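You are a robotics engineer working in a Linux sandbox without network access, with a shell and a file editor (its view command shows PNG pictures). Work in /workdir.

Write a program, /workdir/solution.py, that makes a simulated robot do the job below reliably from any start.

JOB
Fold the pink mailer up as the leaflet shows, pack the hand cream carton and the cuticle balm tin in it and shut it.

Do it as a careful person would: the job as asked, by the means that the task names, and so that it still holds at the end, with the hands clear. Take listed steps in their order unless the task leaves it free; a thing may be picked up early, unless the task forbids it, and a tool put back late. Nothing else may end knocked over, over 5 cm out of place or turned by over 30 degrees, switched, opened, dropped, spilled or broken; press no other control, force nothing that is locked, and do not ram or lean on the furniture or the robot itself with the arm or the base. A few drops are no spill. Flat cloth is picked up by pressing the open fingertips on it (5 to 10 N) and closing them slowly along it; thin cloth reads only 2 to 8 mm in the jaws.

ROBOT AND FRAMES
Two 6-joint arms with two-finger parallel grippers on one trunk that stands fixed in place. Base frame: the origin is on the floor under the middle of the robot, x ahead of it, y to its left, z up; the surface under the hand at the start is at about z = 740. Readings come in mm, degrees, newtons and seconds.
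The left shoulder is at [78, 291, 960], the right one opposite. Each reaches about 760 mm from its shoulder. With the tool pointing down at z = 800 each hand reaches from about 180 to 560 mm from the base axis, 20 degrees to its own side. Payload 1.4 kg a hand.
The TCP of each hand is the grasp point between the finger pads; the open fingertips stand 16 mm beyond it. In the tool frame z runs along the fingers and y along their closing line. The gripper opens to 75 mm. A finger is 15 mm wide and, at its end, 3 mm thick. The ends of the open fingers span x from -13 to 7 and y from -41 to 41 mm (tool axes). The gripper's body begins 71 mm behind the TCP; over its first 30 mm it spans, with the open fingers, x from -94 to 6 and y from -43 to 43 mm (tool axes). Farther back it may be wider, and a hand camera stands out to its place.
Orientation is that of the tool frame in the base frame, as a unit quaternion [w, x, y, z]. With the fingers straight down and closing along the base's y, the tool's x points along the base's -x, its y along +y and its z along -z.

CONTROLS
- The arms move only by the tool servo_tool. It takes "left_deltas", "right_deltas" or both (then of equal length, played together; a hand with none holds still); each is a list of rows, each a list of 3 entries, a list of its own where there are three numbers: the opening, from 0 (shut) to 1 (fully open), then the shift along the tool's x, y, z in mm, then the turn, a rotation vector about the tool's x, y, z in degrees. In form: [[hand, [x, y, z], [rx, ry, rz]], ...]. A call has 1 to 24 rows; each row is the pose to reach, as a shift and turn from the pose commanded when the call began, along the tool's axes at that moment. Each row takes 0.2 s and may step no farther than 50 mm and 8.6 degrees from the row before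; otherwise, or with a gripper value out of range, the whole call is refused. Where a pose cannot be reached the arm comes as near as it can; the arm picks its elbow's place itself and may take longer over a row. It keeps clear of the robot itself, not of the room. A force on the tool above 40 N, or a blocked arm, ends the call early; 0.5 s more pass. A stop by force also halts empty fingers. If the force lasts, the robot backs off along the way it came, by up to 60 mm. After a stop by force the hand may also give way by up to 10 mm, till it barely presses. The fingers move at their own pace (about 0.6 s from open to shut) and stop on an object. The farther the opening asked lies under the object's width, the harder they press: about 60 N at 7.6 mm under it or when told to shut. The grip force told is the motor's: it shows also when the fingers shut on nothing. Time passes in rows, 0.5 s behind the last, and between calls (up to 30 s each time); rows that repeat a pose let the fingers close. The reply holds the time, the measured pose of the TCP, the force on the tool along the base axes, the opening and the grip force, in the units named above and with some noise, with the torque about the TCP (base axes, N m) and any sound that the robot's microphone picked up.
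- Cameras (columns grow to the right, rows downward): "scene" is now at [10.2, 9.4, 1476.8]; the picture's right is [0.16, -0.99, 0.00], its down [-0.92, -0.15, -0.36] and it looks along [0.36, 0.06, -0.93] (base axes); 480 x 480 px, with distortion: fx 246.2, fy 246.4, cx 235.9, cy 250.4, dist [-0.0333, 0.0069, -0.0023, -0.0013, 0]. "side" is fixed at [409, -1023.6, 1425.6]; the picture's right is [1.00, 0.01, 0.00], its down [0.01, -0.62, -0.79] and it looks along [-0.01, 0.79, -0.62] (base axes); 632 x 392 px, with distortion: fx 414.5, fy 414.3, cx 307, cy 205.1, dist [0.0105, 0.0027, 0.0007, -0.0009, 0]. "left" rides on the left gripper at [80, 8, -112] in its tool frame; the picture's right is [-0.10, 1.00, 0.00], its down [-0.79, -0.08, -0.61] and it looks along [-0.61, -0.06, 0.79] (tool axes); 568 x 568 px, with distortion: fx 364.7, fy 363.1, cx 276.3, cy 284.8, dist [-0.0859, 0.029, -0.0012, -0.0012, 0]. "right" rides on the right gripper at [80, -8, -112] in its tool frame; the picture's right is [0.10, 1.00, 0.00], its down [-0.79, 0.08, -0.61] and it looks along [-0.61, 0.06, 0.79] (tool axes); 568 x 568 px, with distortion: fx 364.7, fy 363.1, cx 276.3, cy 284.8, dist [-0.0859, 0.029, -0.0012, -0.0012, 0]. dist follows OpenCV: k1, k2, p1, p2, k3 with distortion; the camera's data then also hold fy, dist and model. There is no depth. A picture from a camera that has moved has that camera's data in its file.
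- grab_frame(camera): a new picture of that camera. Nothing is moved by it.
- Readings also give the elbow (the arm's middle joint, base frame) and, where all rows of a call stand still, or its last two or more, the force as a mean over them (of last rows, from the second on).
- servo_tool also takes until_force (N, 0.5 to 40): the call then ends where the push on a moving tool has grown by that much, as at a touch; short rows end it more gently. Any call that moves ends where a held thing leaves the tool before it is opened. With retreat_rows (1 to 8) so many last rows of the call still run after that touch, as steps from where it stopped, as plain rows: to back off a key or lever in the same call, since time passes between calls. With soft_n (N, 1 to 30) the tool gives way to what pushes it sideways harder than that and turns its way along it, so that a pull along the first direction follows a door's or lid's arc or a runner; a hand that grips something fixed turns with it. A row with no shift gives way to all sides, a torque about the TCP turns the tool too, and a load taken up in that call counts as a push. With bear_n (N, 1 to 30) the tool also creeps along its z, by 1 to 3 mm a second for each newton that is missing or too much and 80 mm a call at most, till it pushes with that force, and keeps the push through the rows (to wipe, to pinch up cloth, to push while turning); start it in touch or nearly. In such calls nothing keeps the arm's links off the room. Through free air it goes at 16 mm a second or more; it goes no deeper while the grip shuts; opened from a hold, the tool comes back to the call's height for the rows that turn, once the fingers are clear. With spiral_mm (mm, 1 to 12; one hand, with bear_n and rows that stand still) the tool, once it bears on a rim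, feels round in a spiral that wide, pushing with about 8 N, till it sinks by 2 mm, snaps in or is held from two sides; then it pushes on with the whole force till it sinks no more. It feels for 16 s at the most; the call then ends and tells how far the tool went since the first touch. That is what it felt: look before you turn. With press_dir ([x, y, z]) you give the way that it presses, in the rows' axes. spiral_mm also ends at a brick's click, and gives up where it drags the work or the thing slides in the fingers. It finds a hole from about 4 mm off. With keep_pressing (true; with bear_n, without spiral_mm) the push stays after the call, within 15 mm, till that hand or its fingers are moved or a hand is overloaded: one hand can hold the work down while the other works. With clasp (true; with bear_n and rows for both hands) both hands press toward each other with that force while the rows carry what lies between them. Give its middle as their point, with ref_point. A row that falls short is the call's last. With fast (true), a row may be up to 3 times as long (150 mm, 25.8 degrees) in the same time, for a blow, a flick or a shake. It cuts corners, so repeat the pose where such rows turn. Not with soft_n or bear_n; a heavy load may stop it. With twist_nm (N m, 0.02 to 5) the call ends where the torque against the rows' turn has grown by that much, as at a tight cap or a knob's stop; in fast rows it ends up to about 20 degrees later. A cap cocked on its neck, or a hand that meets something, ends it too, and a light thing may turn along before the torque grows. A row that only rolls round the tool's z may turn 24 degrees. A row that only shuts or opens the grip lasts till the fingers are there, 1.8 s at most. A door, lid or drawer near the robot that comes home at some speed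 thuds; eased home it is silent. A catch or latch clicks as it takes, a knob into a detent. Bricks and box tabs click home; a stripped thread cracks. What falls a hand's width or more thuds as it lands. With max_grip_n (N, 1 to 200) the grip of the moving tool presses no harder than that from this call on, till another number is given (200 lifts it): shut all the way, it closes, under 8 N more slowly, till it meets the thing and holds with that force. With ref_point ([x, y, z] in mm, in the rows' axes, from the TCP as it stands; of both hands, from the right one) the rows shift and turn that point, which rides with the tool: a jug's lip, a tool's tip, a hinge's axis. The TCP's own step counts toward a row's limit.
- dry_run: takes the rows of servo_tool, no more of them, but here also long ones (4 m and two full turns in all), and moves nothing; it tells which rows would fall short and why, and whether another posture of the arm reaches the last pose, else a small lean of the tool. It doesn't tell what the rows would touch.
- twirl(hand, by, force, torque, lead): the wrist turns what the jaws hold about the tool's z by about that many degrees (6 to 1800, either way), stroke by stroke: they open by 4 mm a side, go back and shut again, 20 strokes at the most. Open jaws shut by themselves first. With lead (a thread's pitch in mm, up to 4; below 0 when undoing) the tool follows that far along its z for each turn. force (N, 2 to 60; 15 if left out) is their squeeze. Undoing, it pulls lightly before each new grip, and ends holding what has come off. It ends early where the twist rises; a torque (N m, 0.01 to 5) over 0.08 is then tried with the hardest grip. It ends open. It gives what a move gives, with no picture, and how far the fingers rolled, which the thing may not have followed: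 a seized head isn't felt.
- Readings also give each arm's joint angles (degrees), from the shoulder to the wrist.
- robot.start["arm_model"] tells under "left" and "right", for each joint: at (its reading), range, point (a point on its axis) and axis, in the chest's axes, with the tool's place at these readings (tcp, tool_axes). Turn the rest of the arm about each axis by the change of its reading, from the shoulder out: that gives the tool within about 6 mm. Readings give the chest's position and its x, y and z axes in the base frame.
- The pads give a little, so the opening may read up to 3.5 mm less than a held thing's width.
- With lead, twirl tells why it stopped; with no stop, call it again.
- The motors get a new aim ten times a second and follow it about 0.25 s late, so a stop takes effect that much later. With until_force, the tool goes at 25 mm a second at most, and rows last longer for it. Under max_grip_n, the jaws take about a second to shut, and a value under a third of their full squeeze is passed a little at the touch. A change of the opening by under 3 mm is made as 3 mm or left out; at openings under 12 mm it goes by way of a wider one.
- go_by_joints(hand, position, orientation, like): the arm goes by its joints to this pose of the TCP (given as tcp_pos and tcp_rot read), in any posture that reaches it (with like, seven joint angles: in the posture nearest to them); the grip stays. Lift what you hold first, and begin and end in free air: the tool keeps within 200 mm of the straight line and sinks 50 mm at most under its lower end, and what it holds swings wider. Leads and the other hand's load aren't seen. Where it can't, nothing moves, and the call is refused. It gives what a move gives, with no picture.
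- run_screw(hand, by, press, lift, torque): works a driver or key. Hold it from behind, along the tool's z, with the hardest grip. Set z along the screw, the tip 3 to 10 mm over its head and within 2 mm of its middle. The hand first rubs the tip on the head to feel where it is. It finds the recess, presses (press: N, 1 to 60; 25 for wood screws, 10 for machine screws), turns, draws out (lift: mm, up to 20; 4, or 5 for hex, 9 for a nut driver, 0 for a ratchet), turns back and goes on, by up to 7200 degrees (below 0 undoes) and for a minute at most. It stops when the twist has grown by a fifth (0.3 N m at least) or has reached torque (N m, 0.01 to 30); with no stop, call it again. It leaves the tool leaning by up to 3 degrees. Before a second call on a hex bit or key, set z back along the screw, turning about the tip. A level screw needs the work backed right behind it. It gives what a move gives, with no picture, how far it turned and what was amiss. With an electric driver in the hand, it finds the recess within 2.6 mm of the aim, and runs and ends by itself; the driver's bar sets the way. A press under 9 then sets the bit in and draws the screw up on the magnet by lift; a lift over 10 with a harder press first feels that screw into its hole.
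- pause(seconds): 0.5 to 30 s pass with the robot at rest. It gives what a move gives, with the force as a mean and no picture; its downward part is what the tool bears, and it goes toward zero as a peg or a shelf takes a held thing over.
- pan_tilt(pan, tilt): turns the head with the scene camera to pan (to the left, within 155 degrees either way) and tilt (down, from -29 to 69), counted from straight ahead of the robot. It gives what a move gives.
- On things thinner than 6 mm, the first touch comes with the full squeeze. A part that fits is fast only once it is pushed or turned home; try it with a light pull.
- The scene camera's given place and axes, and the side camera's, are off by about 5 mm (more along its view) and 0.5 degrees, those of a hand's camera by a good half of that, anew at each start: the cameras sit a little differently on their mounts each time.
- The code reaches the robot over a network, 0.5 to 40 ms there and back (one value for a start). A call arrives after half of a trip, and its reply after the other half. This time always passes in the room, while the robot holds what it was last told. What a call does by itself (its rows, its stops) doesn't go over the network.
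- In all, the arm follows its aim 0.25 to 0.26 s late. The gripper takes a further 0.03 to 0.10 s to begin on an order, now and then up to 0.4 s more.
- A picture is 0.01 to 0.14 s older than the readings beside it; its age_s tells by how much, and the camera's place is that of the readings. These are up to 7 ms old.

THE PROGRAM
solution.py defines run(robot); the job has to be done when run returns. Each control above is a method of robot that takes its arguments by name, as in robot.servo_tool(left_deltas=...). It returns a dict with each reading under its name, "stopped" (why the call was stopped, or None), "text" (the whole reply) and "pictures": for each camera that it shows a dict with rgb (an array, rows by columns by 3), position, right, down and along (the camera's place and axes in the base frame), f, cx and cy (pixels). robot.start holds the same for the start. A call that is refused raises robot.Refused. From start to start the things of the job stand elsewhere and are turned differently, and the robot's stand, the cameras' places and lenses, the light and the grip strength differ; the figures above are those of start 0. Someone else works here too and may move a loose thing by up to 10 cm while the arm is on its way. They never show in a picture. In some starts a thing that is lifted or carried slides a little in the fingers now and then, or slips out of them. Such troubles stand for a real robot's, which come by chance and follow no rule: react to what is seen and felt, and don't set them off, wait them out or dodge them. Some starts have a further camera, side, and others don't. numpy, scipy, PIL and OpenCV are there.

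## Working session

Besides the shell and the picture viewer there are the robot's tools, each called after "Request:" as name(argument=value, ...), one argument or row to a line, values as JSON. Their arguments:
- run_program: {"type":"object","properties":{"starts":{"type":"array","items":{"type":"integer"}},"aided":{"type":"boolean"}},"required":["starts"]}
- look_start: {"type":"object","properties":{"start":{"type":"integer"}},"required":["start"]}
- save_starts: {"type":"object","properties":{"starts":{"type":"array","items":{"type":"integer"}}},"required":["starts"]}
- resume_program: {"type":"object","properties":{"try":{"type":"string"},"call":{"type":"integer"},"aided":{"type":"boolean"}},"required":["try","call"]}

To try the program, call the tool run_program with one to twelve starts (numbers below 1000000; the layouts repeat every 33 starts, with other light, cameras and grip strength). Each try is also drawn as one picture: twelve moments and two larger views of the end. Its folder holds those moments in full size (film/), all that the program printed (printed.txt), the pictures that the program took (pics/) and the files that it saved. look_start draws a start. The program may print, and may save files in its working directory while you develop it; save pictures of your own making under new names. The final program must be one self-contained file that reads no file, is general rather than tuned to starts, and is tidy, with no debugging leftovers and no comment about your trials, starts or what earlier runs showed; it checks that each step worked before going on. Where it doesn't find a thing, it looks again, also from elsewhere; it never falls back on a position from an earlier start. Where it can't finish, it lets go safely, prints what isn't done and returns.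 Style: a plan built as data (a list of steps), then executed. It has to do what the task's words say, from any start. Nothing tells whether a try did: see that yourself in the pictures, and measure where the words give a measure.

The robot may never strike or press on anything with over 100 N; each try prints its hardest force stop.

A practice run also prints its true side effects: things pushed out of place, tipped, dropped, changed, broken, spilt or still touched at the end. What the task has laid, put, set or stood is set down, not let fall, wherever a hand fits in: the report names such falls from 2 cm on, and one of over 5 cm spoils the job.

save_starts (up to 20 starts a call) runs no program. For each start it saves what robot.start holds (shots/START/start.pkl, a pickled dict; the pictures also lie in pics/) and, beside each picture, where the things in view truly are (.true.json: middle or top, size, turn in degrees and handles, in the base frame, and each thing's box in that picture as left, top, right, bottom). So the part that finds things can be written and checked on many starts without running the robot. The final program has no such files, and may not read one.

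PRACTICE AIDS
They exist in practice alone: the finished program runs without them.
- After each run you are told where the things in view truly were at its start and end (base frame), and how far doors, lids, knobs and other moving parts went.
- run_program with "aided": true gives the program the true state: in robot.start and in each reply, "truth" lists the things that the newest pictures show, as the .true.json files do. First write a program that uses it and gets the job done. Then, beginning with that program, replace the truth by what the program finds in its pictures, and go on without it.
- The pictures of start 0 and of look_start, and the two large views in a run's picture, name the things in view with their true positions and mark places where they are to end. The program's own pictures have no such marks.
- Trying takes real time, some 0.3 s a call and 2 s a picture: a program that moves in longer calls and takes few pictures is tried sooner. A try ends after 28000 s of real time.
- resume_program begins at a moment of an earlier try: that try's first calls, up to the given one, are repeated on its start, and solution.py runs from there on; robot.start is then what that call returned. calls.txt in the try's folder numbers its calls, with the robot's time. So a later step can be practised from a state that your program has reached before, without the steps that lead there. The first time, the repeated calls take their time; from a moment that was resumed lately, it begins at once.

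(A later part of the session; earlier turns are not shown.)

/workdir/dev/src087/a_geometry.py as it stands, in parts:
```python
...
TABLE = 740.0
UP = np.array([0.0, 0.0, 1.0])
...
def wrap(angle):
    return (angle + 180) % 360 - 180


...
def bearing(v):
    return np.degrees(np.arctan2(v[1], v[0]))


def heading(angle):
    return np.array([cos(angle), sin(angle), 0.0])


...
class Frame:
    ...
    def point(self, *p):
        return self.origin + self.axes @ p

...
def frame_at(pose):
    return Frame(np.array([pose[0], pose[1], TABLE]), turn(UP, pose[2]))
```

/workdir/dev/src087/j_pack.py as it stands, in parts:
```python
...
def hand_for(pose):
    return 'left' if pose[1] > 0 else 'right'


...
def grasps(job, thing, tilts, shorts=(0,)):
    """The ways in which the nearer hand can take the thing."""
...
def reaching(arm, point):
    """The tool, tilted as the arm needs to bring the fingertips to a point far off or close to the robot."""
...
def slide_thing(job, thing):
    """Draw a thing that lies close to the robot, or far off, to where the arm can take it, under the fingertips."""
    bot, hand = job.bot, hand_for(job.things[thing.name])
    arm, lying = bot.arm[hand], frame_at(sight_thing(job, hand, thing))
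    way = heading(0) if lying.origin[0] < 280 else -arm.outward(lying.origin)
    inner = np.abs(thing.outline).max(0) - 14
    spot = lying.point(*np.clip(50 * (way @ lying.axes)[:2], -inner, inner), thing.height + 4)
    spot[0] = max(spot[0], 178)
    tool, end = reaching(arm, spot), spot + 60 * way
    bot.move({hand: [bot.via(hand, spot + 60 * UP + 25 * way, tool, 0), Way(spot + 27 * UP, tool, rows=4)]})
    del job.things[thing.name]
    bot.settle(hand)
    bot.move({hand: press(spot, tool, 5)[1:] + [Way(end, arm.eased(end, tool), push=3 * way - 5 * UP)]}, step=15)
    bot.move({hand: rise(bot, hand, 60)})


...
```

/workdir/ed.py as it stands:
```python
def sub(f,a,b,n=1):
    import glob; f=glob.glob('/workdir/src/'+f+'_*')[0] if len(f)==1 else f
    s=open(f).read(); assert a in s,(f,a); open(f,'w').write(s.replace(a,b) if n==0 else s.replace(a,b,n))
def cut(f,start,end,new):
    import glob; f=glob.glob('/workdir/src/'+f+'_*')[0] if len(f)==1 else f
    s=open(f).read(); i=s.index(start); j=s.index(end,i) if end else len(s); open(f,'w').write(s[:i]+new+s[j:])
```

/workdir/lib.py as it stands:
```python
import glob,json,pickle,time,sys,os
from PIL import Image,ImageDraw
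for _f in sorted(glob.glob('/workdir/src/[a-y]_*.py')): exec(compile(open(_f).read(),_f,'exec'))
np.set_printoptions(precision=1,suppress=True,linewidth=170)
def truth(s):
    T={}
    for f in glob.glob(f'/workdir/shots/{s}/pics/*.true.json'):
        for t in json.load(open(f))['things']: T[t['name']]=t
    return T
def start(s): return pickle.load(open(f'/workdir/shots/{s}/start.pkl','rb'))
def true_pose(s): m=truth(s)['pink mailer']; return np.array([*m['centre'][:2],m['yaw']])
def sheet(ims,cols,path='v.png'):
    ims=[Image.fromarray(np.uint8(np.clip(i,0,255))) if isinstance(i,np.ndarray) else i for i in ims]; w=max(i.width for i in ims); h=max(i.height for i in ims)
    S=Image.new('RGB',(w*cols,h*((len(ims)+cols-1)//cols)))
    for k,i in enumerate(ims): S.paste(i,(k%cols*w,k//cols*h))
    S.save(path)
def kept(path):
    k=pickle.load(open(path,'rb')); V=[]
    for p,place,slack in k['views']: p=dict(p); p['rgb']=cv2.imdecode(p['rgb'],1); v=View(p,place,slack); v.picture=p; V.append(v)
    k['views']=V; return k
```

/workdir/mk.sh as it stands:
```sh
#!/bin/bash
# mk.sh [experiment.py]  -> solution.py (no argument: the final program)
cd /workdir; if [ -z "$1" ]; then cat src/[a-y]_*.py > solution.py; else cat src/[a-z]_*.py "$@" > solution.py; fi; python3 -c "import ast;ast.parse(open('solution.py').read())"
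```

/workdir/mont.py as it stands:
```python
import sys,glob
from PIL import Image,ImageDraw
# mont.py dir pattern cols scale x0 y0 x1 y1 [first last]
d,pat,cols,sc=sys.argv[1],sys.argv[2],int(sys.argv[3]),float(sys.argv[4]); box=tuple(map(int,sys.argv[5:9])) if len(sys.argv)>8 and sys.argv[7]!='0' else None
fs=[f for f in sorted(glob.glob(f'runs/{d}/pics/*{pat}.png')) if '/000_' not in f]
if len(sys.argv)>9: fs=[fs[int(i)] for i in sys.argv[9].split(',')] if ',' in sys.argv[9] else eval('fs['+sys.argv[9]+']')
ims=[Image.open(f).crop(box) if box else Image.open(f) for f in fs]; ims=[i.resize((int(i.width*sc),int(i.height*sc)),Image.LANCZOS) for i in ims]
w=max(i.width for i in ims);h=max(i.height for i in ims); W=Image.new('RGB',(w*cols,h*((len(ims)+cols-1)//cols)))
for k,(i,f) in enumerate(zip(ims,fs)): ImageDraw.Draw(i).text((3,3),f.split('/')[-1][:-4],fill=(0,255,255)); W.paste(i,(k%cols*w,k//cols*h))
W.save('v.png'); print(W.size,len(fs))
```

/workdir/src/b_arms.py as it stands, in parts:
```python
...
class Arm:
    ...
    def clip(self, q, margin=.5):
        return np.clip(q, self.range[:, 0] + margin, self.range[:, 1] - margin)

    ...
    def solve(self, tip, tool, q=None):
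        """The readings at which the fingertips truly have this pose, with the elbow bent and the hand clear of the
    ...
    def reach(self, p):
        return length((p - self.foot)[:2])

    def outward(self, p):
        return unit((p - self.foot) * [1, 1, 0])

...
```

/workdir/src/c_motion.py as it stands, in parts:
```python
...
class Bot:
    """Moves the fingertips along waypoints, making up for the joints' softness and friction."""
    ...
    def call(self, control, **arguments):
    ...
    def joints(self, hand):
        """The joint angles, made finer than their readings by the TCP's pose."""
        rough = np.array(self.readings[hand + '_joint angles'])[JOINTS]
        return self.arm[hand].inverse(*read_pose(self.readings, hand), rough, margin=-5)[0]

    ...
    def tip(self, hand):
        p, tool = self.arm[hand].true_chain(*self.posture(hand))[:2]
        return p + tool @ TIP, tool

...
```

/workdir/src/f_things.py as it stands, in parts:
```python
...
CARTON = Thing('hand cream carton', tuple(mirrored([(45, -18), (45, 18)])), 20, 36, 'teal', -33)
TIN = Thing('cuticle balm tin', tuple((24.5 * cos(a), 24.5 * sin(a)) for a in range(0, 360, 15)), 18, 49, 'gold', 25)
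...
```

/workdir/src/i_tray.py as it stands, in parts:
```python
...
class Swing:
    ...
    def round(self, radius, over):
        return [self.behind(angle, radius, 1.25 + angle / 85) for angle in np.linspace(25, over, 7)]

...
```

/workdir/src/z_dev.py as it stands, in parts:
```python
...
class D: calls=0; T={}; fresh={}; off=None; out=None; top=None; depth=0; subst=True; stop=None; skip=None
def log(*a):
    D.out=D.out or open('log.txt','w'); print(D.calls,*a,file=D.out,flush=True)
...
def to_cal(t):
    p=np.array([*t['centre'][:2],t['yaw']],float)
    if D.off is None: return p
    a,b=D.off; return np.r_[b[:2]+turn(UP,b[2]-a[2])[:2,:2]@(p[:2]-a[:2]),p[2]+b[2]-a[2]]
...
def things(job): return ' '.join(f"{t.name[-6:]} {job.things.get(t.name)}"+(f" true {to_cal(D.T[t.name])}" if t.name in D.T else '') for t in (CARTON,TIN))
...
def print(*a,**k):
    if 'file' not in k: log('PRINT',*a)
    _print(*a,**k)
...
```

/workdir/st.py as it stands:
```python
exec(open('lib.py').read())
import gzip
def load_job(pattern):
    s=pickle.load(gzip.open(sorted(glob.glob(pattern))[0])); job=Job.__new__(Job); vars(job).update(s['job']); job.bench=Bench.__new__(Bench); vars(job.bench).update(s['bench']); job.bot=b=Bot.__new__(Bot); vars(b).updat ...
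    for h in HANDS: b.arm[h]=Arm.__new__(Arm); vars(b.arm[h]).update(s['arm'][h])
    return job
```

```bash
cd /workdir; cat fake.py | head -70
```

```text
# python3 fake.py START [first-step substring] : kinematic run of the whole plan
exec(open('/workdir/lib.py').read()); exec(open('/workdir/fk.py').read())
def fake_run(s,quiet=False,upto=None,edge=None):
    r=Fake(s); job=Job(r); T=truth(s); job.state=np.r_[true_pose(s),np.zeros(16)]
    pic=start(s)['pictures']['scene']; job.bench=b=Bench(View(pic,read_camera(pic),SCENE_SLACK),job.state); job.depth=edge or max(390,b.edge+100); job.lead='left' if 80<job.state[2]%360<260 else 'right'
    P=map_points(); Y=T['pink mailer']['centre'][1]; b.room_map=np.float32(np.clip(np.minimum(P[...,0]-b.edge,620-abs(P[...,1])),0,None))
    b.gap_map[:int(560/4)]=np.maximum(b.gap_map[:int(560/4)],20); b.gap_map[:,int(800/4):]=np.maximum(b.gap_map[:,int(800/4):],20)
    job.things={t.name:np.r_[T[t.name]['centre'][:2],T[t.name]['yaw']] for t in (CARTON,TIN)}; job.park()
    job.interpret=job.refine=job.view=lambda *a:None; globals()['seek_thing']=lambda *a:None; globals()['search_thing']=lambda v,b,t,p,*a:(np.r_[job.box.point(t.u,2,0)[:2],p[2]+90] if len(a)>1 else p,1)
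    op=job.bot.opening; job.bot.opening=lambda h:30; seen=[job.state.copy()]; r.state=lambda:seen[0] if not quiet else None
    r.moving=lambda:[i for n in job.moved for i in carried_by(n)] if 'look' not in r.tag else (); job.interpret=lambda v:job.moved.clear(); job.seen=job.state
    def pull(job,thing): p=job.things[thing.name]; pull0(job,thing); job.things[thing.name]=p; p[0]+=28; p[2]+=38*np.sign(wrap(-2*p[2]))
    def slide(job,thing): p=job.things[thing.name]; slide0(job,thing); a=job.bot.arm[hand_for(p)]; o=frame_at(p).origin; p[:2]+=(50*a.outward(o)*np.sign(400-a.reach(o)))[:2]; job.things[thing.name]=p; done.append('slid')
    globals()['slide_thing']=slide
    globals()['turn_carton']=pull; done=[]
    def seat(bot,*a): seat0(bot,*a); bot.clicks+=2
    globals()['seat_tabs']=seat
    def att(job,step):
        r.tag=step.name; t=r.t; job.tries[step.name]+=1; done.append(step.name.split()[0]+step.name.split()[2][0]); seen[0]=job.state.copy()
        try: step.action(job,*step.argument); seen[0]=job.state.copy(); r.tag+=' (look)'; job.look()
        except Trouble as e: print(s,'TROUBLE',step.name,e,traceback.extract_tb(e.__traceback__)[1].lineno); job.bot.restart()
        if not quiet: print(f'{step.name} {r.t-t:.0f}s',job.state[:3])
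        r.report('#' if quiet else '')
    globals()['attempt']=att
    try:
        for st in PLAN[1:upto]: achieve(job,st)
    except Trouble as e: print(s,e)
    print(s,*done,round(r.t),r.n)
import traceback; pull0=turn_carton; slide0=slide_thing; seat0=seat_tabs; Arm.give=lambda s,q,p:np.zeros(6)
if __name__=='__main__': fake_run(int(sys.argv[1]),'q' in sys.argv,int(sys.argv[-1]) if len(sys.argv)>2 and sys.argv[-1]!='q' else None)
```

```bash
cd /workdir
cat > u6.py <<'E'
exec(open('st.py').read())
job=load_job('runs/099_start60/s0071*'); arm=job.bot.arm['left']
for r in range(600,780,15):
    p=arm.foot+r*heading(-5)+(TABLE+24)*UP
    try: t=reaching(arm,p); print(r,np.degrees(np.arccos(-t[2,2])).round(),arm.solve(p,t).round())
    except Trouble as e: print(r,e)
import json
for s in range(1000,1060):
    T=truth(s); out=[]
    for t in (CARTON,TIN):
        p=np.r_[T[t.name]['centre'][:2],T[t.name]['yaw']]; a=job.bot.arm[hand_for(p)]
        job.things[t.name]=p
        g=next(grasps(job, t, (20, 35, 5, 45, -10, -25, 50), (0, 28) if t is CARTON else (0,)), None)
        if g is None: out.append((t.name[-6:],p.round(),round(a.reach(frame_at(p).origin)),round(wrap(2*(p[2]-bearing(a.outward(frame_at(p).origin))))/2)))
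    if out and s<1033: print(s,s%33,out)
E
python3 u6.py
```

```text
600 35.0 [ 4. 63. 61. 23. 91.  1.]
615 35.0 [ 4. 67. 51. 27. 91.  1.]
630 35.0 [ 4. 73. 39. 33. 91.  1.]
645 45.0 [ 4. 67. 58. 11. 91.  1.]
660 45.0 [ 4. 71. 48. 16. 91.  1.]
675 50.0 [ 4. 72. 50.  8. 91.  1.]
690 50.0 [ 4. 78. 38. 15. 91.  1.]
705 55.0 [ 4. 79. 39.  7. 91.  1.]
720 [777. 237. 764.] is out of reach
735 [792. 236. 764.] is out of reach
750 [807. 235. 764.] is out of reach
765 [822. 233. 764.] is out of reach
1017 27 [('carton', array([ 706.,  242., -108.]), 649, 77)]
1018 28 [('carton', array([679., 358., -60.]), 622, -65)]
1019 29 [('carton', array([581., 365.,  95.]), 525, 88)]
1027 4 [('carton', array([222., 319.,  94.]), 163, 87)]
```

```bash
cd /workdir && python3 - <<'E'
exec(open('ed.py').read())
sub('j',"""    inner = np.abs(thing.outline).max(0) - 14
    spot = lying.point(*np.clip(50 * (way @ lying.axes)[:2], -inner, inner), thing.height + 4)
    spot[0] = max(spot[0], 178)
""","""    inner = np.maximum(np.abs(thing.outline).max(0) - 22, 0)
    spot = lying.point(*np.clip(50 * (way @ lying.axes)[:2], -inner, inner), thing.height + 4)
    spot -= 9 * way                                 # tilted fingers touch with a corner, that far ahead on the way
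    spot[0] = max(spot[0], 178)
""")
E
cat > e6.py <<'E'
D.subst=False
D.stop='lay the blank'
E
./mk.sh e6.py
```

```text
(no output)
```

Request:
resume_program(
  try="runs/099_start60",
  call=71,
  aided=true,
)

```text
start 60: the program ran to its end; ended at 221 s after 87 calls; force stops 1, the hardest at 40 N; side effects: none; picture: runs/101_start60/film.png
truly, at the start (base frame, mm): pink mailer middle [511.0, -17.0, 741.0], turned 42.0 degrees; hand cream carton middle [706.0, 242.0, 750.0], turned -108.0 degrees; pink mailer inside top [509.0, -14.0, 743.0], turned 42.0 degrees; cuticle balm tin middle [648.0, -320.0, 749.0], turned -41.0 degrees; pink mailer tuck flap middle [341.0, 176.0, 741.0], turned to -0.0 degrees (shut 90.0, open 0.0); pink mailer right lid wing middle [474.0, 184.0, 741.0], turned to 0.0 degrees (shut 90.0, open 0.0); pink mailer left inner wall middle [366.0, -146.0, 741.0], turned to 0.0 degrees (shut 90.0, open 0.0)
truly, at the end (base frame, mm): pink mailer middle [511.0, -17.0, 741.0], turned 42.0 degrees; hand cream carton middle [375.0, 406.0, 750.0], turned -161.0 degrees; pink mailer inside top [509.0, -14.0, 743.0], turned 42.0 degrees; cuticle balm tin middle [648.0, -320.0, 749.0], turned -41.0 degrees; pink mailer left front ear middle [483.0, -158.0, 741.0], turned to -0.0 degrees (shut 90.0, open 0.0); pink mailer left inner wall middle [366.0, -146.0, 741.0], turned to 0.0 degrees (shut 90.0, open 0.0); pink mailer left wall top middle [392.0, -123.0, 741.0], turned to 0.0 degrees (shut 90.0, open 0.0); pink mailer right lid wing middle [474.0, 184.0, 741.0], turned to 0.0 degrees (shut 90.0, open 0.0); pink mailer tuck flap middle [341.0, 176.0, 741.0], turned to -0.0 degrees (shut 90.0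, open 0.0); pink mailer left outer wall middle [418.0, -100.0, 741.0], turned to -0.0 degrees (shut 90.0, open 0.0); pink mailer lid middle [396.0, 114.0, 741.0], turned to -0.0 degrees (shut 90.0, open 0.0); pink mailer right back ear middle [540.0, 124.0, 741.0], turned to 0.0 degrees (shut 90.0, open 0.0); pink mailer left back ear middle [368.0, -28.0, 741.0], turned to 0.0 degrees (shut 90.0, open 0.0); pink mailer front wall middle [569.0, -83.0, 741.0], turned to 0.0 degrees (shut 90.0, open 0.0); pink mailer back wall middle [453.0, 49.0, 741.0], turned to -0.0 degrees (shut 90.0, open 0.0); pink mailer left lid wing middle [317.0, 44.0, 741.0], turned to 0.0 degrees (shut 90.0, open 0.0)
truly, parts that move: pink mailer tuck flap turns from 90 (shut) to 0 (open) degrees: -0 at the start, -0 to -0 on the way, -0 at the end; pink mailer right lid wing turns from 90 (shut) to 0 (open) degrees: 0 at the start, 0 to 0 on the way, 0 at the end; pink mailer left inner wall turns from 90 (shut) to 0 (open) degrees: 0 at the start, 0 to 0 on the way, 0 at the end; pink mailer left front ear turns from 90 (shut) to 0 (open) degrees: -0 at the start, -0 to -0 on the way, -0 at the end; pink mailer left wall top turns from 90 (shut) to 0 (open) degrees: 0 at the start, 0 to 0 on the way, 0 at the end; pink mailer left outer wall turns from 90 (shut) to 0 (open) degrees: -0 at the start, -0 to -0 on the way, -0 at the end; pink mailer lid turns from 90 (shut) to 0 (open) degrees: -0 at the start, -0 to -0 on the way, -0 at the end; pink mailer right back ear turns from 90 (shut) to 0 (open) degrees: 0 at the start, 0 to 0 on the way, 0 at the end
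put the hand cream carton aside: stopped in row 16 (left hand): the force on the tool passed its limit at 40 N (the readings are from after the stop); the commanded pose is now the measured one
```

```bash
cd /workdir && cat runs/101_start60/log.txt | cut -c1-220
```

```text
0 [ 100.6  412.6 -212.3]
71 resumed /workdir/runs/099_start60/s0071_100.6_412.5_-212.1.gz
73 STEP put the hand cream carton aside t=102
75   thing carton [703 232  71] 0.93 err [ -5.7   1.2 180.2]
81   !! ['stopped in row 16 (left hand): the force on the tool passed its limit at 40 N (the readings are from after the stop); the commanded pose is now the measured one'] slide_thing:13 F 1 1
83 PRINT put the hand cream carton aside: stopped in row 16 (left hand): the force on the tool passed its limit at 40 N (the readings are from after the stop); the commanded pose is now the measured one
92   look 0.8s  [508.3 -24.1  40.8] err[-0.8 -0.7 -0. ] 
92 STEP put the hand cream carton aside t=124
94   thing carton [701 232  72] 0.75 err [ -2.7   1.1 181.2]
100   look 0.8s  [508.3 -24.1  40.8] err[-0.5 -1.  -0.1] 
100 STEP put the hand cream carton aside t=136
102   thing carton [699 232  71] 0.93 err [ -4.7   1.1 180.2]
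108   thing carton [651 237  71] 0.74 err [ -2.8   0.1 180.2]
114   look 0.8s  [508.3 -24.1  40.8] err[-0.7 -0.1  0. ] 
114 STEP put the hand cream carton aside t=159
116   thing carton [650 238  71] 0.95 err [ -3.8   1.1 180.2]
123   thing carton [676 221  42] 0.79 err [ -1.5  -0.4 182.2]
129   look 0.8s  [508.3 -24.1  40.8] err[-0.8 -0.   0. ] 
129 STEP put the hand cream carton aside t=183
131   thing carton [674 223  40] 0.93 err [ -3.5   1.6 180.2]
152   thing carton [378.  399.   18.3] 0.96 err [ -3.2  -2.7 180.5]
158   look 0.8s  [508.3 -24.1  40.8] err[-0.8 -0.6 -0. ] 
158 HALT
```

```bash
cd /workdir && cat > e6.py <<'E'
D.subst=False
D.cams=('left',)
_a3=attempt
def attempt(job,step):
    if job.tries[step.name]>=1 and step.name.startswith('put'): raise Halt
    _a3(job,step)
_settle=Bot.settle
def settle(self,hand): _settle(self,hand); D.trace=2
Bot.settle=settle
def seek_thing(*a): raise Halt
def trace(bot,r,hands,note=''):
    for c in D.cams: r=bot.call('grab_frame',camera=c)
    t=[t for t in r.get('truth',[]) if 'carton' in t['name']]
    log('   >',t and (to_cal(t[0]),t[0]['centre'][2]),bot.tip('left')[0],bot.tip('left')[1][:,2].round(2)*100,'F',bot.readings['left_wrist_force'],bot.joints('left'),bot.sent_q['left']-bot.joints('left'))
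E
./mk.sh e6.py
```

```text
(no output)
```

Request:
resume_program(
  try="runs/099_start60",
  call=71,
  aided=true,
)

```text
start 60: the program ran to its end; ended at 121 s after 29 calls; force stops 0; side effects: none; picture: runs/102_start60/film.png
truly, at the start (base frame, mm): pink mailer middle [511.0, -17.0, 741.0], turned 42.0 degrees; hand cream carton middle [706.0, 242.0, 750.0], turned -108.0 degrees; pink mailer inside top [509.0, -14.0, 743.0], turned 42.0 degrees; cuticle balm tin middle [648.0, -320.0, 749.0], turned -41.0 degrees; pink mailer tuck flap middle [341.0, 176.0, 741.0], turned to -0.0 degrees (shut 90.0, open 0.0); pink mailer right lid wing middle [474.0, 184.0, 741.0], turned to 0.0 degrees (shut 90.0, open 0.0); pink mailer left inner wall middle [366.0, -146.0, 741.0], turned to 0.0 degrees (shut 90.0, open 0.0)
truly, at the end (base frame, mm): pink mailer middle [511.0, -17.0, 741.0], turned 42.0 degrees; hand cream carton middle [656.0, 247.0, 750.0], turned -108.0 degrees; pink mailer inside top [509.0, -14.0, 743.0], turned 42.0 degrees; cuticle balm tin middle [648.0, -320.0, 749.0], turned -41.0 degrees; pink mailer right inner wall middle [657.0, 112.0, 741.0], turned to 0.0 degrees (shut 90.0, open 0.0); pink mailer right back ear middle [540.0, 124.0, 741.0], turned to 0.0 degrees (shut 90.0, open 0.0); pink mailer right wall top middle [631.0, 89.0, 741.0], turned to 0.0 degrees (shut 90.0, open 0.0); pink mailer right lid wing middle [474.0, 184.0, 741.0], turned to 0.0 degrees (shut 90.0, open 0.0); pink mailer right outer wall middle [605.0, 66.0, 741.0], turned to -0.0 degrees (shut 90.0, open 0.0); pink mailer left inner wall middle [366.0, -146.0, 741.0], turned to 0.0 degrees (shut 90.0, open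 0.0); pink mailer left front ear middle [483.0, -158.0, 741.0], turned to -0.0 degrees (shut 90.0, open 0.0); pink mailer left wall top middle [392.0, -123.0, 741.0], turned to 0.0 degrees (shut 90.0, open 0.0); pink mailer left outer wall middle [418.0, -100.0, 741.0], turned to -0.0 degrees (shut 90.0, open 0.0); pink mailer right front ear middle [655.0, -6.0, 741.0], turned to -0.0 degrees (shut 90.0, open 0.0); pink mailer back wall middle [453.0, 49.0, 741.0], turned to -0.0 degrees (shut 90.0, open 0.0); pink mailer left back ear middle [368.0, -28.0, 741.0], turned to 0.0 degrees (shut 90.0, open 0.0)
truly, parts that move: pink mailer tuck flap turns from 90 (shut) to 0 (open) degrees: -0 at the start, -0 to -0 on the way, -0 at the end; pink mailer right lid wing turns from 90 (shut) to 0 (open) degrees: 0 at the start, 0 to 0 on the way, 0 at the end; pink mailer left inner wall turns from 90 (shut) to 0 (open) degrees: 0 at the start, 0 to 0 on the way, 0 at the end; pink mailer left front ear turns from 90 (shut) to 0 (open) degrees: -0 at the start, -0 to -0 on the way, -0 at the end; pink mailer left wall top turns from 90 (shut) to 0 (open) degrees: 0 at the start, 0 to 0 on the way, 0 at the end; pink mailer left outer wall turns from 90 (shut) to 0 (open) degrees: -0 at the start, -0 to -0 on the way, -0 at the end; pink mailer lid turns from 90 (shut) to 0 (open) degrees: -0 at the start, -0 to -0 on the way, -0 at the end; pink mailer right back ear turns from 90 (shut) to 0 (open) degrees: 0 at the start, 0 to 0 on the way, 0 at the end
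```

```bash
cd /workdir && cat runs/102_start60/log.txt | cut -c1-240; python3 mont.py 102_start60 left 4 0.7 84 200 484 568 "[-12:]" 2>&1 | tail -1 || true
```

```text
0 [ 100.6  412.6 -212.3]
71 resumed /workdir/runs/099_start60/s0071_100.6_412.5_-212.1.gz
73 STEP put the hand cream carton aside t=102
75   thing carton [703 232  70] 0.93 err [ -5.7   1.2 179.2]
82    > (array([ 708.7,  230.8, -109.2]), 750.0) [708.9 220.  788.5] [ 71.  -9. -70.] F [1.2, -1.1, 1.5] [ 6.2 66.2 53.1 15.8 90.4  1.4] [-0.1  1.5 -0.4  0.2 -0.2  0.1]
84    > (array([ 708.7,  230.8, -109.2]), 750.0) [705.8 220.  776.4] [ 70.  -9. -71.] F [-0.4, -0.1, 1.7] [ 6.2 67.2 53.4 15.3 90.4  1.5] [-0.1  1.2 -0.2 -0.4 -0.1  0.1]
86    > (array([ 708.7,  230.8, -109.2]), 750.0) [706.7 220.1 772.1] [ 70.  -9. -71.] F [-0.4, -0.9, 1.8] [ 6.2 67.7 53.6 14.5 90.4  1.5] [-0.1  1.3 -0.2 -0.3 -0.1  0.1]
88    > (array([ 708.7,  230.8, -109.2]), 750.0) [706.6 219.8 766.5] [ 70.  -9. -71.] F [-1.0, -0.8, 1.5] [ 6.2 68.4 53.6 14.  90.4  1.5] [-0.1  1.1  0.  -0.4 -0.1  0.1]
90    > (array([ 708.7,  230.8, -109.2]), 750.0) [704.6 219.3 762.4] [ 69.  -9. -71.] F [3.9, -0.6, 7.0] [ 6.2 68.5 54.  13.7 90.3  1.3] [-0.2  3.4  1.   4.5 -0.1  0.2]
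92    > (array([ 692.7,  232.1, -109.2]), 750.0) [684.  224.2 763.2] [ 70.  -9. -71.] F [9.4, -2.3, 2.2] [ 6.2 62.4 66.6  6.9 90.2  1.5] [0.  1.4 2.2 5.2 0.  0.1]
94    > (array([ 670.8,  235.6, -110.2]), 750.0) [658.3 227.9 763.1] [ 70.  -9. -71.] F [7.3, -0.3, 3.5] [ 6.2 56.8 77.8  1.7 90.2  1.4] [0.1 1.8 2.1 6.4 0.2 0.2]
96    > (array([ 657.8,  236.8, -109.2]), 750.0) [645.7 229.2 762.8] [ 69.  -9. -72.] F [5.6, -0.9, 4.6] [ 6.2 54.4 82.5 -0.4 90.2  1.4] [0.1 1.8 2.3 6.8 0.2 0.2]
98    > (array([ 658.8,  236.8, -109.2]), 750.0) [650.4 226.3 767.4] [ 71.  -9. -70.] F [2.5, 0.0, -1.1] [ 6.2 54.3 82.3 -1.4 90.3  1.5] [-0.3 -1.1  0.6 -0.6 -0.2 -0.4]
100    > (array([ 658.8,  236.8, -109.2]), 750.0) [647.4 229.7 822.2] [ 70.  -9. -71.] F [3.2, -1.6, -1.9] [ 5.9 47.7 80.5  7.6 90.1  1.4] [-0.1 -1.3 -0.2  0.4 -0.  -0.4]
100 HALT
SyntaxError: invalid syntax
```

```bash
cd /workdir && python3 - <<'E'
exec(open('ed.py').read())
sub('j',"""    spot -= 9 * way                                 # tilted fingers touch with a corner, that far ahead on the way
    spot[0] = max(spot[0], 178)
""","""    spot -= 19 * way                    # tilted fingers touch with their leading corner, and slip on a little
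    spot[0] = max(spot[0], 178)
    spot += max(0, arm.reach(spot) - 700) * way
""")
E
cat > e6.py <<'E'
D.subst=False
D.stop='lay the blank'
E
./mk.sh e6.py
```

```text
(no output)
```

Request:
resume_program(
  try="runs/099_start60",
  call=71,
  aided=true,
)

```text
start 60: the program ran to its end; ended at 189 s after 63 calls; force stops 0; side effects: none; picture: runs/103_start60/film.png
truly, at the start (base frame, mm): pink mailer middle [511.0, -17.0, 741.0], turned 42.0 degrees; hand cream carton middle [706.0, 242.0, 750.0], turned -108.0 degrees; pink mailer inside top [509.0, -14.0, 743.0], turned 42.0 degrees; cuticle balm tin middle [648.0, -320.0, 749.0], turned -41.0 degrees; pink mailer tuck flap middle [341.0, 176.0, 741.0], turned to -0.0 degrees (shut 90.0, open 0.0); pink mailer right lid wing middle [474.0, 184.0, 741.0], turned to 0.0 degrees (shut 90.0, open 0.0); pink mailer left inner wall middle [366.0, -146.0, 741.0], turned to 0.0 degrees (shut 90.0, open 0.0)
truly, at the end (base frame, mm): pink mailer middle [511.0, -17.0, 741.0], turned 42.0 degrees; hand cream carton middle [375.0, 406.0, 750.0], turned -162.0 degrees; pink mailer inside top [509.0, -14.0, 743.0], turned 42.0 degrees; cuticle balm tin middle [648.0, -320.0, 749.0], turned -41.0 degrees; pink mailer left front ear middle [483.0, -158.0, 741.0], turned to -0.0 degrees (shut 90.0, open 0.0); pink mailer left inner wall middle [366.0, -146.0, 741.0], turned to 0.0 degrees (shut 90.0, open 0.0); pink mailer left wall top middle [392.0, -123.0, 741.0], turned to 0.0 degrees (shut 90.0, open 0.0); pink mailer right lid wing middle [474.0, 184.0, 741.0], turned to 0.0 degrees (shut 90.0, open 0.0); pink mailer tuck flap middle [341.0, 176.0, 741.0], turned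 to -0.0 degrees (shut 90.0, open 0.0); pink mailer left outer wall middle [418.0, -100.0, 741.0], turned to -0.0 degrees (shut 90.0, open 0.0); pink mailer lid middle [396.0, 114.0, 741.0], turned to -0.0 degrees (shut 90.0, open 0.0); pink mailer right back ear middle [540.0, 124.0, 741.0], turned to 0.0 degrees (shut 90.0, open 0.0); pink mailer left back ear middle [368.0, -28.0, 741.0], turned to 0.0 degrees (shut 90.0, open 0.0); pink mailer front wall middle [569.0, -83.0, 741.0], turned to 0.0 degrees (shut 90.0, open 0.0); pink mailer back wall middle [453.0, 49.0, 741.0], turned to -0.0 degrees (shut 90.0, open 0.0); pink mailer left lid wing middle [317.0, 44.0, 741.0], turned to 0.0 degrees (shut 90.0, open 0.0)
truly, parts that move: pink mailer tuck flap turns from 90 (shut) to 0 (open) degrees: -0 at the start, -0 to -0 on the way, -0 at the end; pink mailer right lid wing turns from 90 (shut) to 0 (open) degrees: 0 at the start, 0 to 0 on the way, 0 at the end; pink mailer left inner wall turns from 90 (shut) to 0 (open) degrees: 0 at the start, 0 to 0 on the way, 0 at the end; pink mailer left front ear turns from 90 (shut) to 0 (open) degrees: -0 at the start, -0 to -0 on the way, -0 at the end; pink mailer left wall top turns from 90 (shut) to 0 (open) degrees: 0 at the start, 0 to 0 on the way, 0 at the end; pink mailer left outer wall turns from 90 (shut) to 0 (open) degrees: -0 at the start, -0 to -0 on the way, -0 at the end; pink mailer lid turns from 90 (shut) to 0 (open) degrees: -0 at the start, -0 to -0 on the way, -0 at the end; pink mailer right back ear turns from 90 (shut) to 0 (open) degrees: 0 at the start, 0 to 0 on the way, 0 at the end
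```

```bash
cd /workdir && cat runs/103_start60/log.txt | cut -c1-220; ./lg.sh 099_start62 | cut -c1-330;  ./lg.sh 099_start61 | cut -c1-330
```

```text
0 [ 100.6  412.6 -212.3]
71 resumed /workdir/runs/099_start60/s0071_100.6_412.5_-212.1.gz
73 STEP put the hand cream carton aside t=102
75   thing carton [703 232  70] 0.93 err [ -5.7   1.2 179.2]
84   thing carton [662 236  72] 0.76 err [ -2.8  -0.7 182.2]
90   look 0.7s  [508.3 -24.1  40.8] err[-0.4 -0.2  0. ] 
90 STEP put the hand cream carton aside t=127
92   thing carton [662 237  70] 0.95 err [ -2.8   0.3 180.2]
99   thing carton [689 219  40] 0.76 err [ -2.4  -0.1 181.2]
105   look 0.8s  [508.3 -24.1  40.8] err[-0.6 -0.1  0. ] 
105 STEP put the hand cream carton aside t=151
107   thing carton [688 221  39] 0.93 err [ -3.4   1.9 180.2]
128   thing carton [377.  399.   17.3] 0.96 err [ -4.2  -2.7 180.5]
134   look 0.8s  [508.3 -24.1  40.8] err[-0.8 -1.  -0. ] 
134 HALT
== runs/099_start62

0 find blank calibrate: ton0.77/18 tin0.69/9 65 offset [11.8 -6. -0.8] 65 blank [440.8 92. 280.2] edge 220.0 lead right carton [597 356 95] true [596.5 356.9 94.2] lm tin [350 -164 0] true [349.3 -165.8 -153.8] [441 92 280]
71 put hand cream carton aside: ton0.96/2 ton0.77/2 [441 92 280]
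85 put hand cream carton aside: ton0.96/2 ton0.96/2 [441 92 280]
114 put cuticle balm tin aside: tin0.87/1 tin0.87/1 [441 92 280]
145 lay blank sideways: [363 -54 344]
156 lay blank sideways: [392 -74 357]
166 lift front wall: 175 !! ['row 14 (right hand): the held thing left the tool [392 -73 357] front=12
185 lift front wall: [393 -72 357] front=27
197 lift tuck flap: [393 -72 357] tuck=17
209 lift tuck flap: 214 !! ['row 15 (left hand): the held thing left the tool [376 -72 353] tuck=30
224 raise back wall: [377 -69 354] back=37 tuck=23
239 fold front back wall up: [379 -62 354] front=83 back=83
258 turn box to face robot: [416 -12 284]
269 turn box to face robot: [426 1 270] RI=-0(+4)
279 lift left side: [426 0 270] LI=18
292 lift left side: [428 1 271] back~79 LI=26
306 lift right side: [428 3 270] RI=19
320 lift right side: [430 3 269] RI=27(+3)
336 fold left ears in: [430 3 269] front~76 back~69 LFE=88 LBE=85
361 fold right ears in: [430 2 268] back~65 RFE=91 RBE=88
384 set walls upright: [431 3 268] front~84 back~83
400 raise left side: [431 4 268] LO=50 LI=22
423 raise right side: [432 3 268] RO=50 RI=22
445 roll left side in: 458 !! ['row 11 (left hand): the held thing left the tool 463 !! ['row 1 (left hand): the held thing left the tool 468 !! ['heard: click, click'] seat_tabs:7 F 27 1 [436 3 268] front~88 back~87 LBE=90 LO=90 LT=89(-3) LI=90(+4)
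476 roll right side in: 494 !! ['row 6 (right hand): the held thing left the tool 499 !! ['heard: click, click'] seat_tabs:7 F 1 27 [437 2 270] RO=90 RT=91(-5) RI=88(+6)
507 pack hand cream carton: ton0.96/1 521 !! ['row 5 (left hand): the held thing left the tool [437 2 270] RI=88(+6)
532 put hand cream carton aside: ton0.83/1 [437 2 270] RI=88(+6)
540 pack hand cream carton: ton0.96/1 ton0.85/1 [438 1 270] RI=88(+6)
575 pack cuticle balm tin: tin0.86/2 tin0.65/3 [438 1 270] RI=88(+6)
610 fold left wing: [440 3 269] LW=94 RI=88(+6)
632 fold right wing: [440 2 269] RW=97
655 fold tuck flap: [440 3 269] tuck=65 RT=93(-7) RI=86(+8)
675 bend lid forwards: [440 4 269] back~92 lid~37 RT=93(-7) RI=87(+7)
694 shut lid: [440 4 269] lid~94 tuck~90 RW=94(+6) RT=92(-6) RI=87(+7) 716 END
== runs/099_start61

0 find blank calibrate: ton0.71/18 tin0.68/23 65 offset [-15.4 -7.6 -1. ] 65 blank [438.6 9.4 299. ] edge 288.0 lead right carton [668 344 119] true [670.5 346.4 -61. ] lm tin [544 -314 0] true [544.9 -318.5 -164. ] [439 9 299]
71 put hand cream carton aside: ton0.95/3 ton0.71/4 [439 9 299]
84 put hand cream carton aside: ton0.93/6 ton0.73/3 [439 9 299]
99 put hand cream carton aside: ton0.95/4 ton0.96/1 [439 9 299]
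127 put cuticle balm tin aside: tin0.89/6 tin0.89/4 [439 9 299]
155 lay blank sideways: [404 -42 345]
166 lay blank sideways: [388 -64 359]
177 lift front wall: [388 -61 359] front=16
190 lift front wall: [387 -60 359] front=31
204 lift tuck flap: [387 -63 359] tuck=17
216 lift tuck flap: [385 -63 359] tuck=33
232 raise back wall: [385 -62 359] back=38 tuck=23 LW=1
249 fold front back wall up: [387 -57 358] front=83 back=84
266 turn box to face robot: [424 -6 285] back~79
277 turn box to face robot: [430 3 269]
287 lift left side: [431 2 270] LI=22
301 lift left side: [431 2 270] LI=28
313 lift right side: [431 2 270] RI=20
329 lift right side: 338 !! ['row 13 (right hand): 40 N  [433 2 270]
349 fold left ears in: [432 2 271] front~77 back~67 LFE=86 LBE=88
370 fold right ears in: [432 2 271] RFE=89 RBE=90
395 set walls upright: [434 4 271] front~83 back~84
412 raise left side: [434 6 271] LO=50 LI=22
434 raise right side: [436 4 271] RO=50
458 roll left side in: 472 !! ['row 6 (left hand): the held thing left the tool 477 !! ['heard: click, click'] seat_tabs:7 F 25 1 [441 2 271] front~87 back~88 LFE=90 LO=90 LT=92(-6) LI=87(+7)
485 roll right side in: 502 !! ['row 5 (right hand): the held thing left the tool 505 !! ['row 11 (right hand): the arm was blocked (hand on something outside) 509 !! ['row 7 (right hand): the arm was blocked 512 !! ['row 6 (right hand): the arm was blocked 516 !! ['heard: click, click', 'row 8 (right hand): the arm was blocked 
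527 pack hand cream carton: ton0.96/2 ton0.88/2 [446 2 274] LT=92(-6) LI=87(+7) RT=92(-6) RI=88(+6)
562 pack cuticle balm tin: tin0.89/5 tin0.68/3 [446 2 274] LT=92(-6) LI=87(+7) RT=92(-6) RI=88(+6)
590 fold left wing: [448 4 273] LW=95 LT=92(-6) LI=88(+6) RI=88(+6)
611 fold right wing: [450 3 274] LT=92(-6) LI=88(+6) RW=98 RI=88(+6)
633 fold tuck flap: [448 4 275] tuck=64 LT=92(-6) LI=88(+6) RI=88(+6)
654 bend lid forwards: [448 4 275] back~92 lid~39 LI=88(+6)
671 shut lid: [448 4 274] lid~86 tuck~87 697 END
```

```bash
cd /workdir && sed -n '/^507/,/^575/p' runs/099_start62/log.txt | cut -c1-260; sed -n '508,534p' runs/099_start62/calls.txt | tr '\n' ';'
```

```text
507   look 1.0s  [436.6   2.1 270.2] err[-0.5  0.5 -0.2] front~89 back~89 tuck~24 LFE=90 LBE=90 LO=90 LT=89(-3) LI=91(+3) RFE=90 RBE=90 RO=90 RT=91(-5) RI=88(+6)
507 STEP pack the hand cream carton t=922
509   thing carton [377.  438.   23.6] 0.96 err [-0.6  1.1  0.4]
521   !! ['stopped in row 5 (left hand): the held thing left the tool; the commanded pose is now the measured one'] pack:8 F 1 1
523 PRINT pack the hand cream carton: stopped in row 5 (left hand): the held thing left the tool; the commanded pose is now the measured one
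532   look 0.7s  [436.6   2.1 270.2] err[-1.   0.6 -0.3] front~89 back~89 tuck~24 LFE=90 LBE=90 LO=90 LT=89(-3) LI=91(+3) RFE=90 RBE=90 RO=90 RT=91(-5) RI=88(+6)
532 STEP put the hand cream carton aside t=955
534   thing carton [381 425  25] 0.83 err [ 0.6 -0.9 -1.2]
540   look 0.7s  [436.6   2.1 270.2] err[-0.7  0.6 -0.3] front~89 back~89 tuck~24 LFE=90 LBE=90 LO=90 LT=89(-3) LI=91(+3) RFE=90 RBE=90 RO=90 RT=91(-5) RI=88(+6)
540 STEP pack the hand cream carton t=966
542   thing carton [381 427  26] 0.96 err [ 0.6  1.1 -0.2]
557   refine left [ 0.1 -0.4  0.1] err [-0.6  0.2 -0.1]
569   refine left [ 1.9 -0.7  0.1] err [ 0.3  0.5 -0.1]
569   thing carton [435.9  36.6 358.2] 0.85 err [ -0.2  -0.5 358.9]
575   look 0.7s  [437.6   1.  270.2] err[-0.6  1.4 -0.3] front~89 back~89 tuck~24 LFE=90 LBE=90 LO=90 LT=89(-3) LI=91(+3) RFE=90 RBE=90 RO=90 RT=91(-5) RI=88(+6)
508 927.4 s servo_tool;509 927.4 s grab_frame;510 929.7 s servo_tool;511 930.6 s servo_tool;512 931.3 s servo_tool;513 932.1 s servo_tool;514 933.0 s servo_tool;515 933.7 s servo_tool;516 934.5 s servo_tool;517 935.2 s servo_tool;518 935.9 s servo_tool;519 938.7 s servo_tool;520 941.5 s servo_tool;521 944.1 s servo_tool;522 944.9 s go_by_joints;523 945.6 s go_by_joints;524 946.8 s servo_tool;525 947.9 s servo_tool;526 949.2 s servo_tool;527 953.0 s servo_tool;528 953.0 s grab_frame;529 953.1 s grab_frame;530 953.1 s grab_frame;531 953.9 s go_by_joints;532 954.6 s go_by_joints;533 959.9 s servo_tool;534 959.9 s grab_frame;
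```

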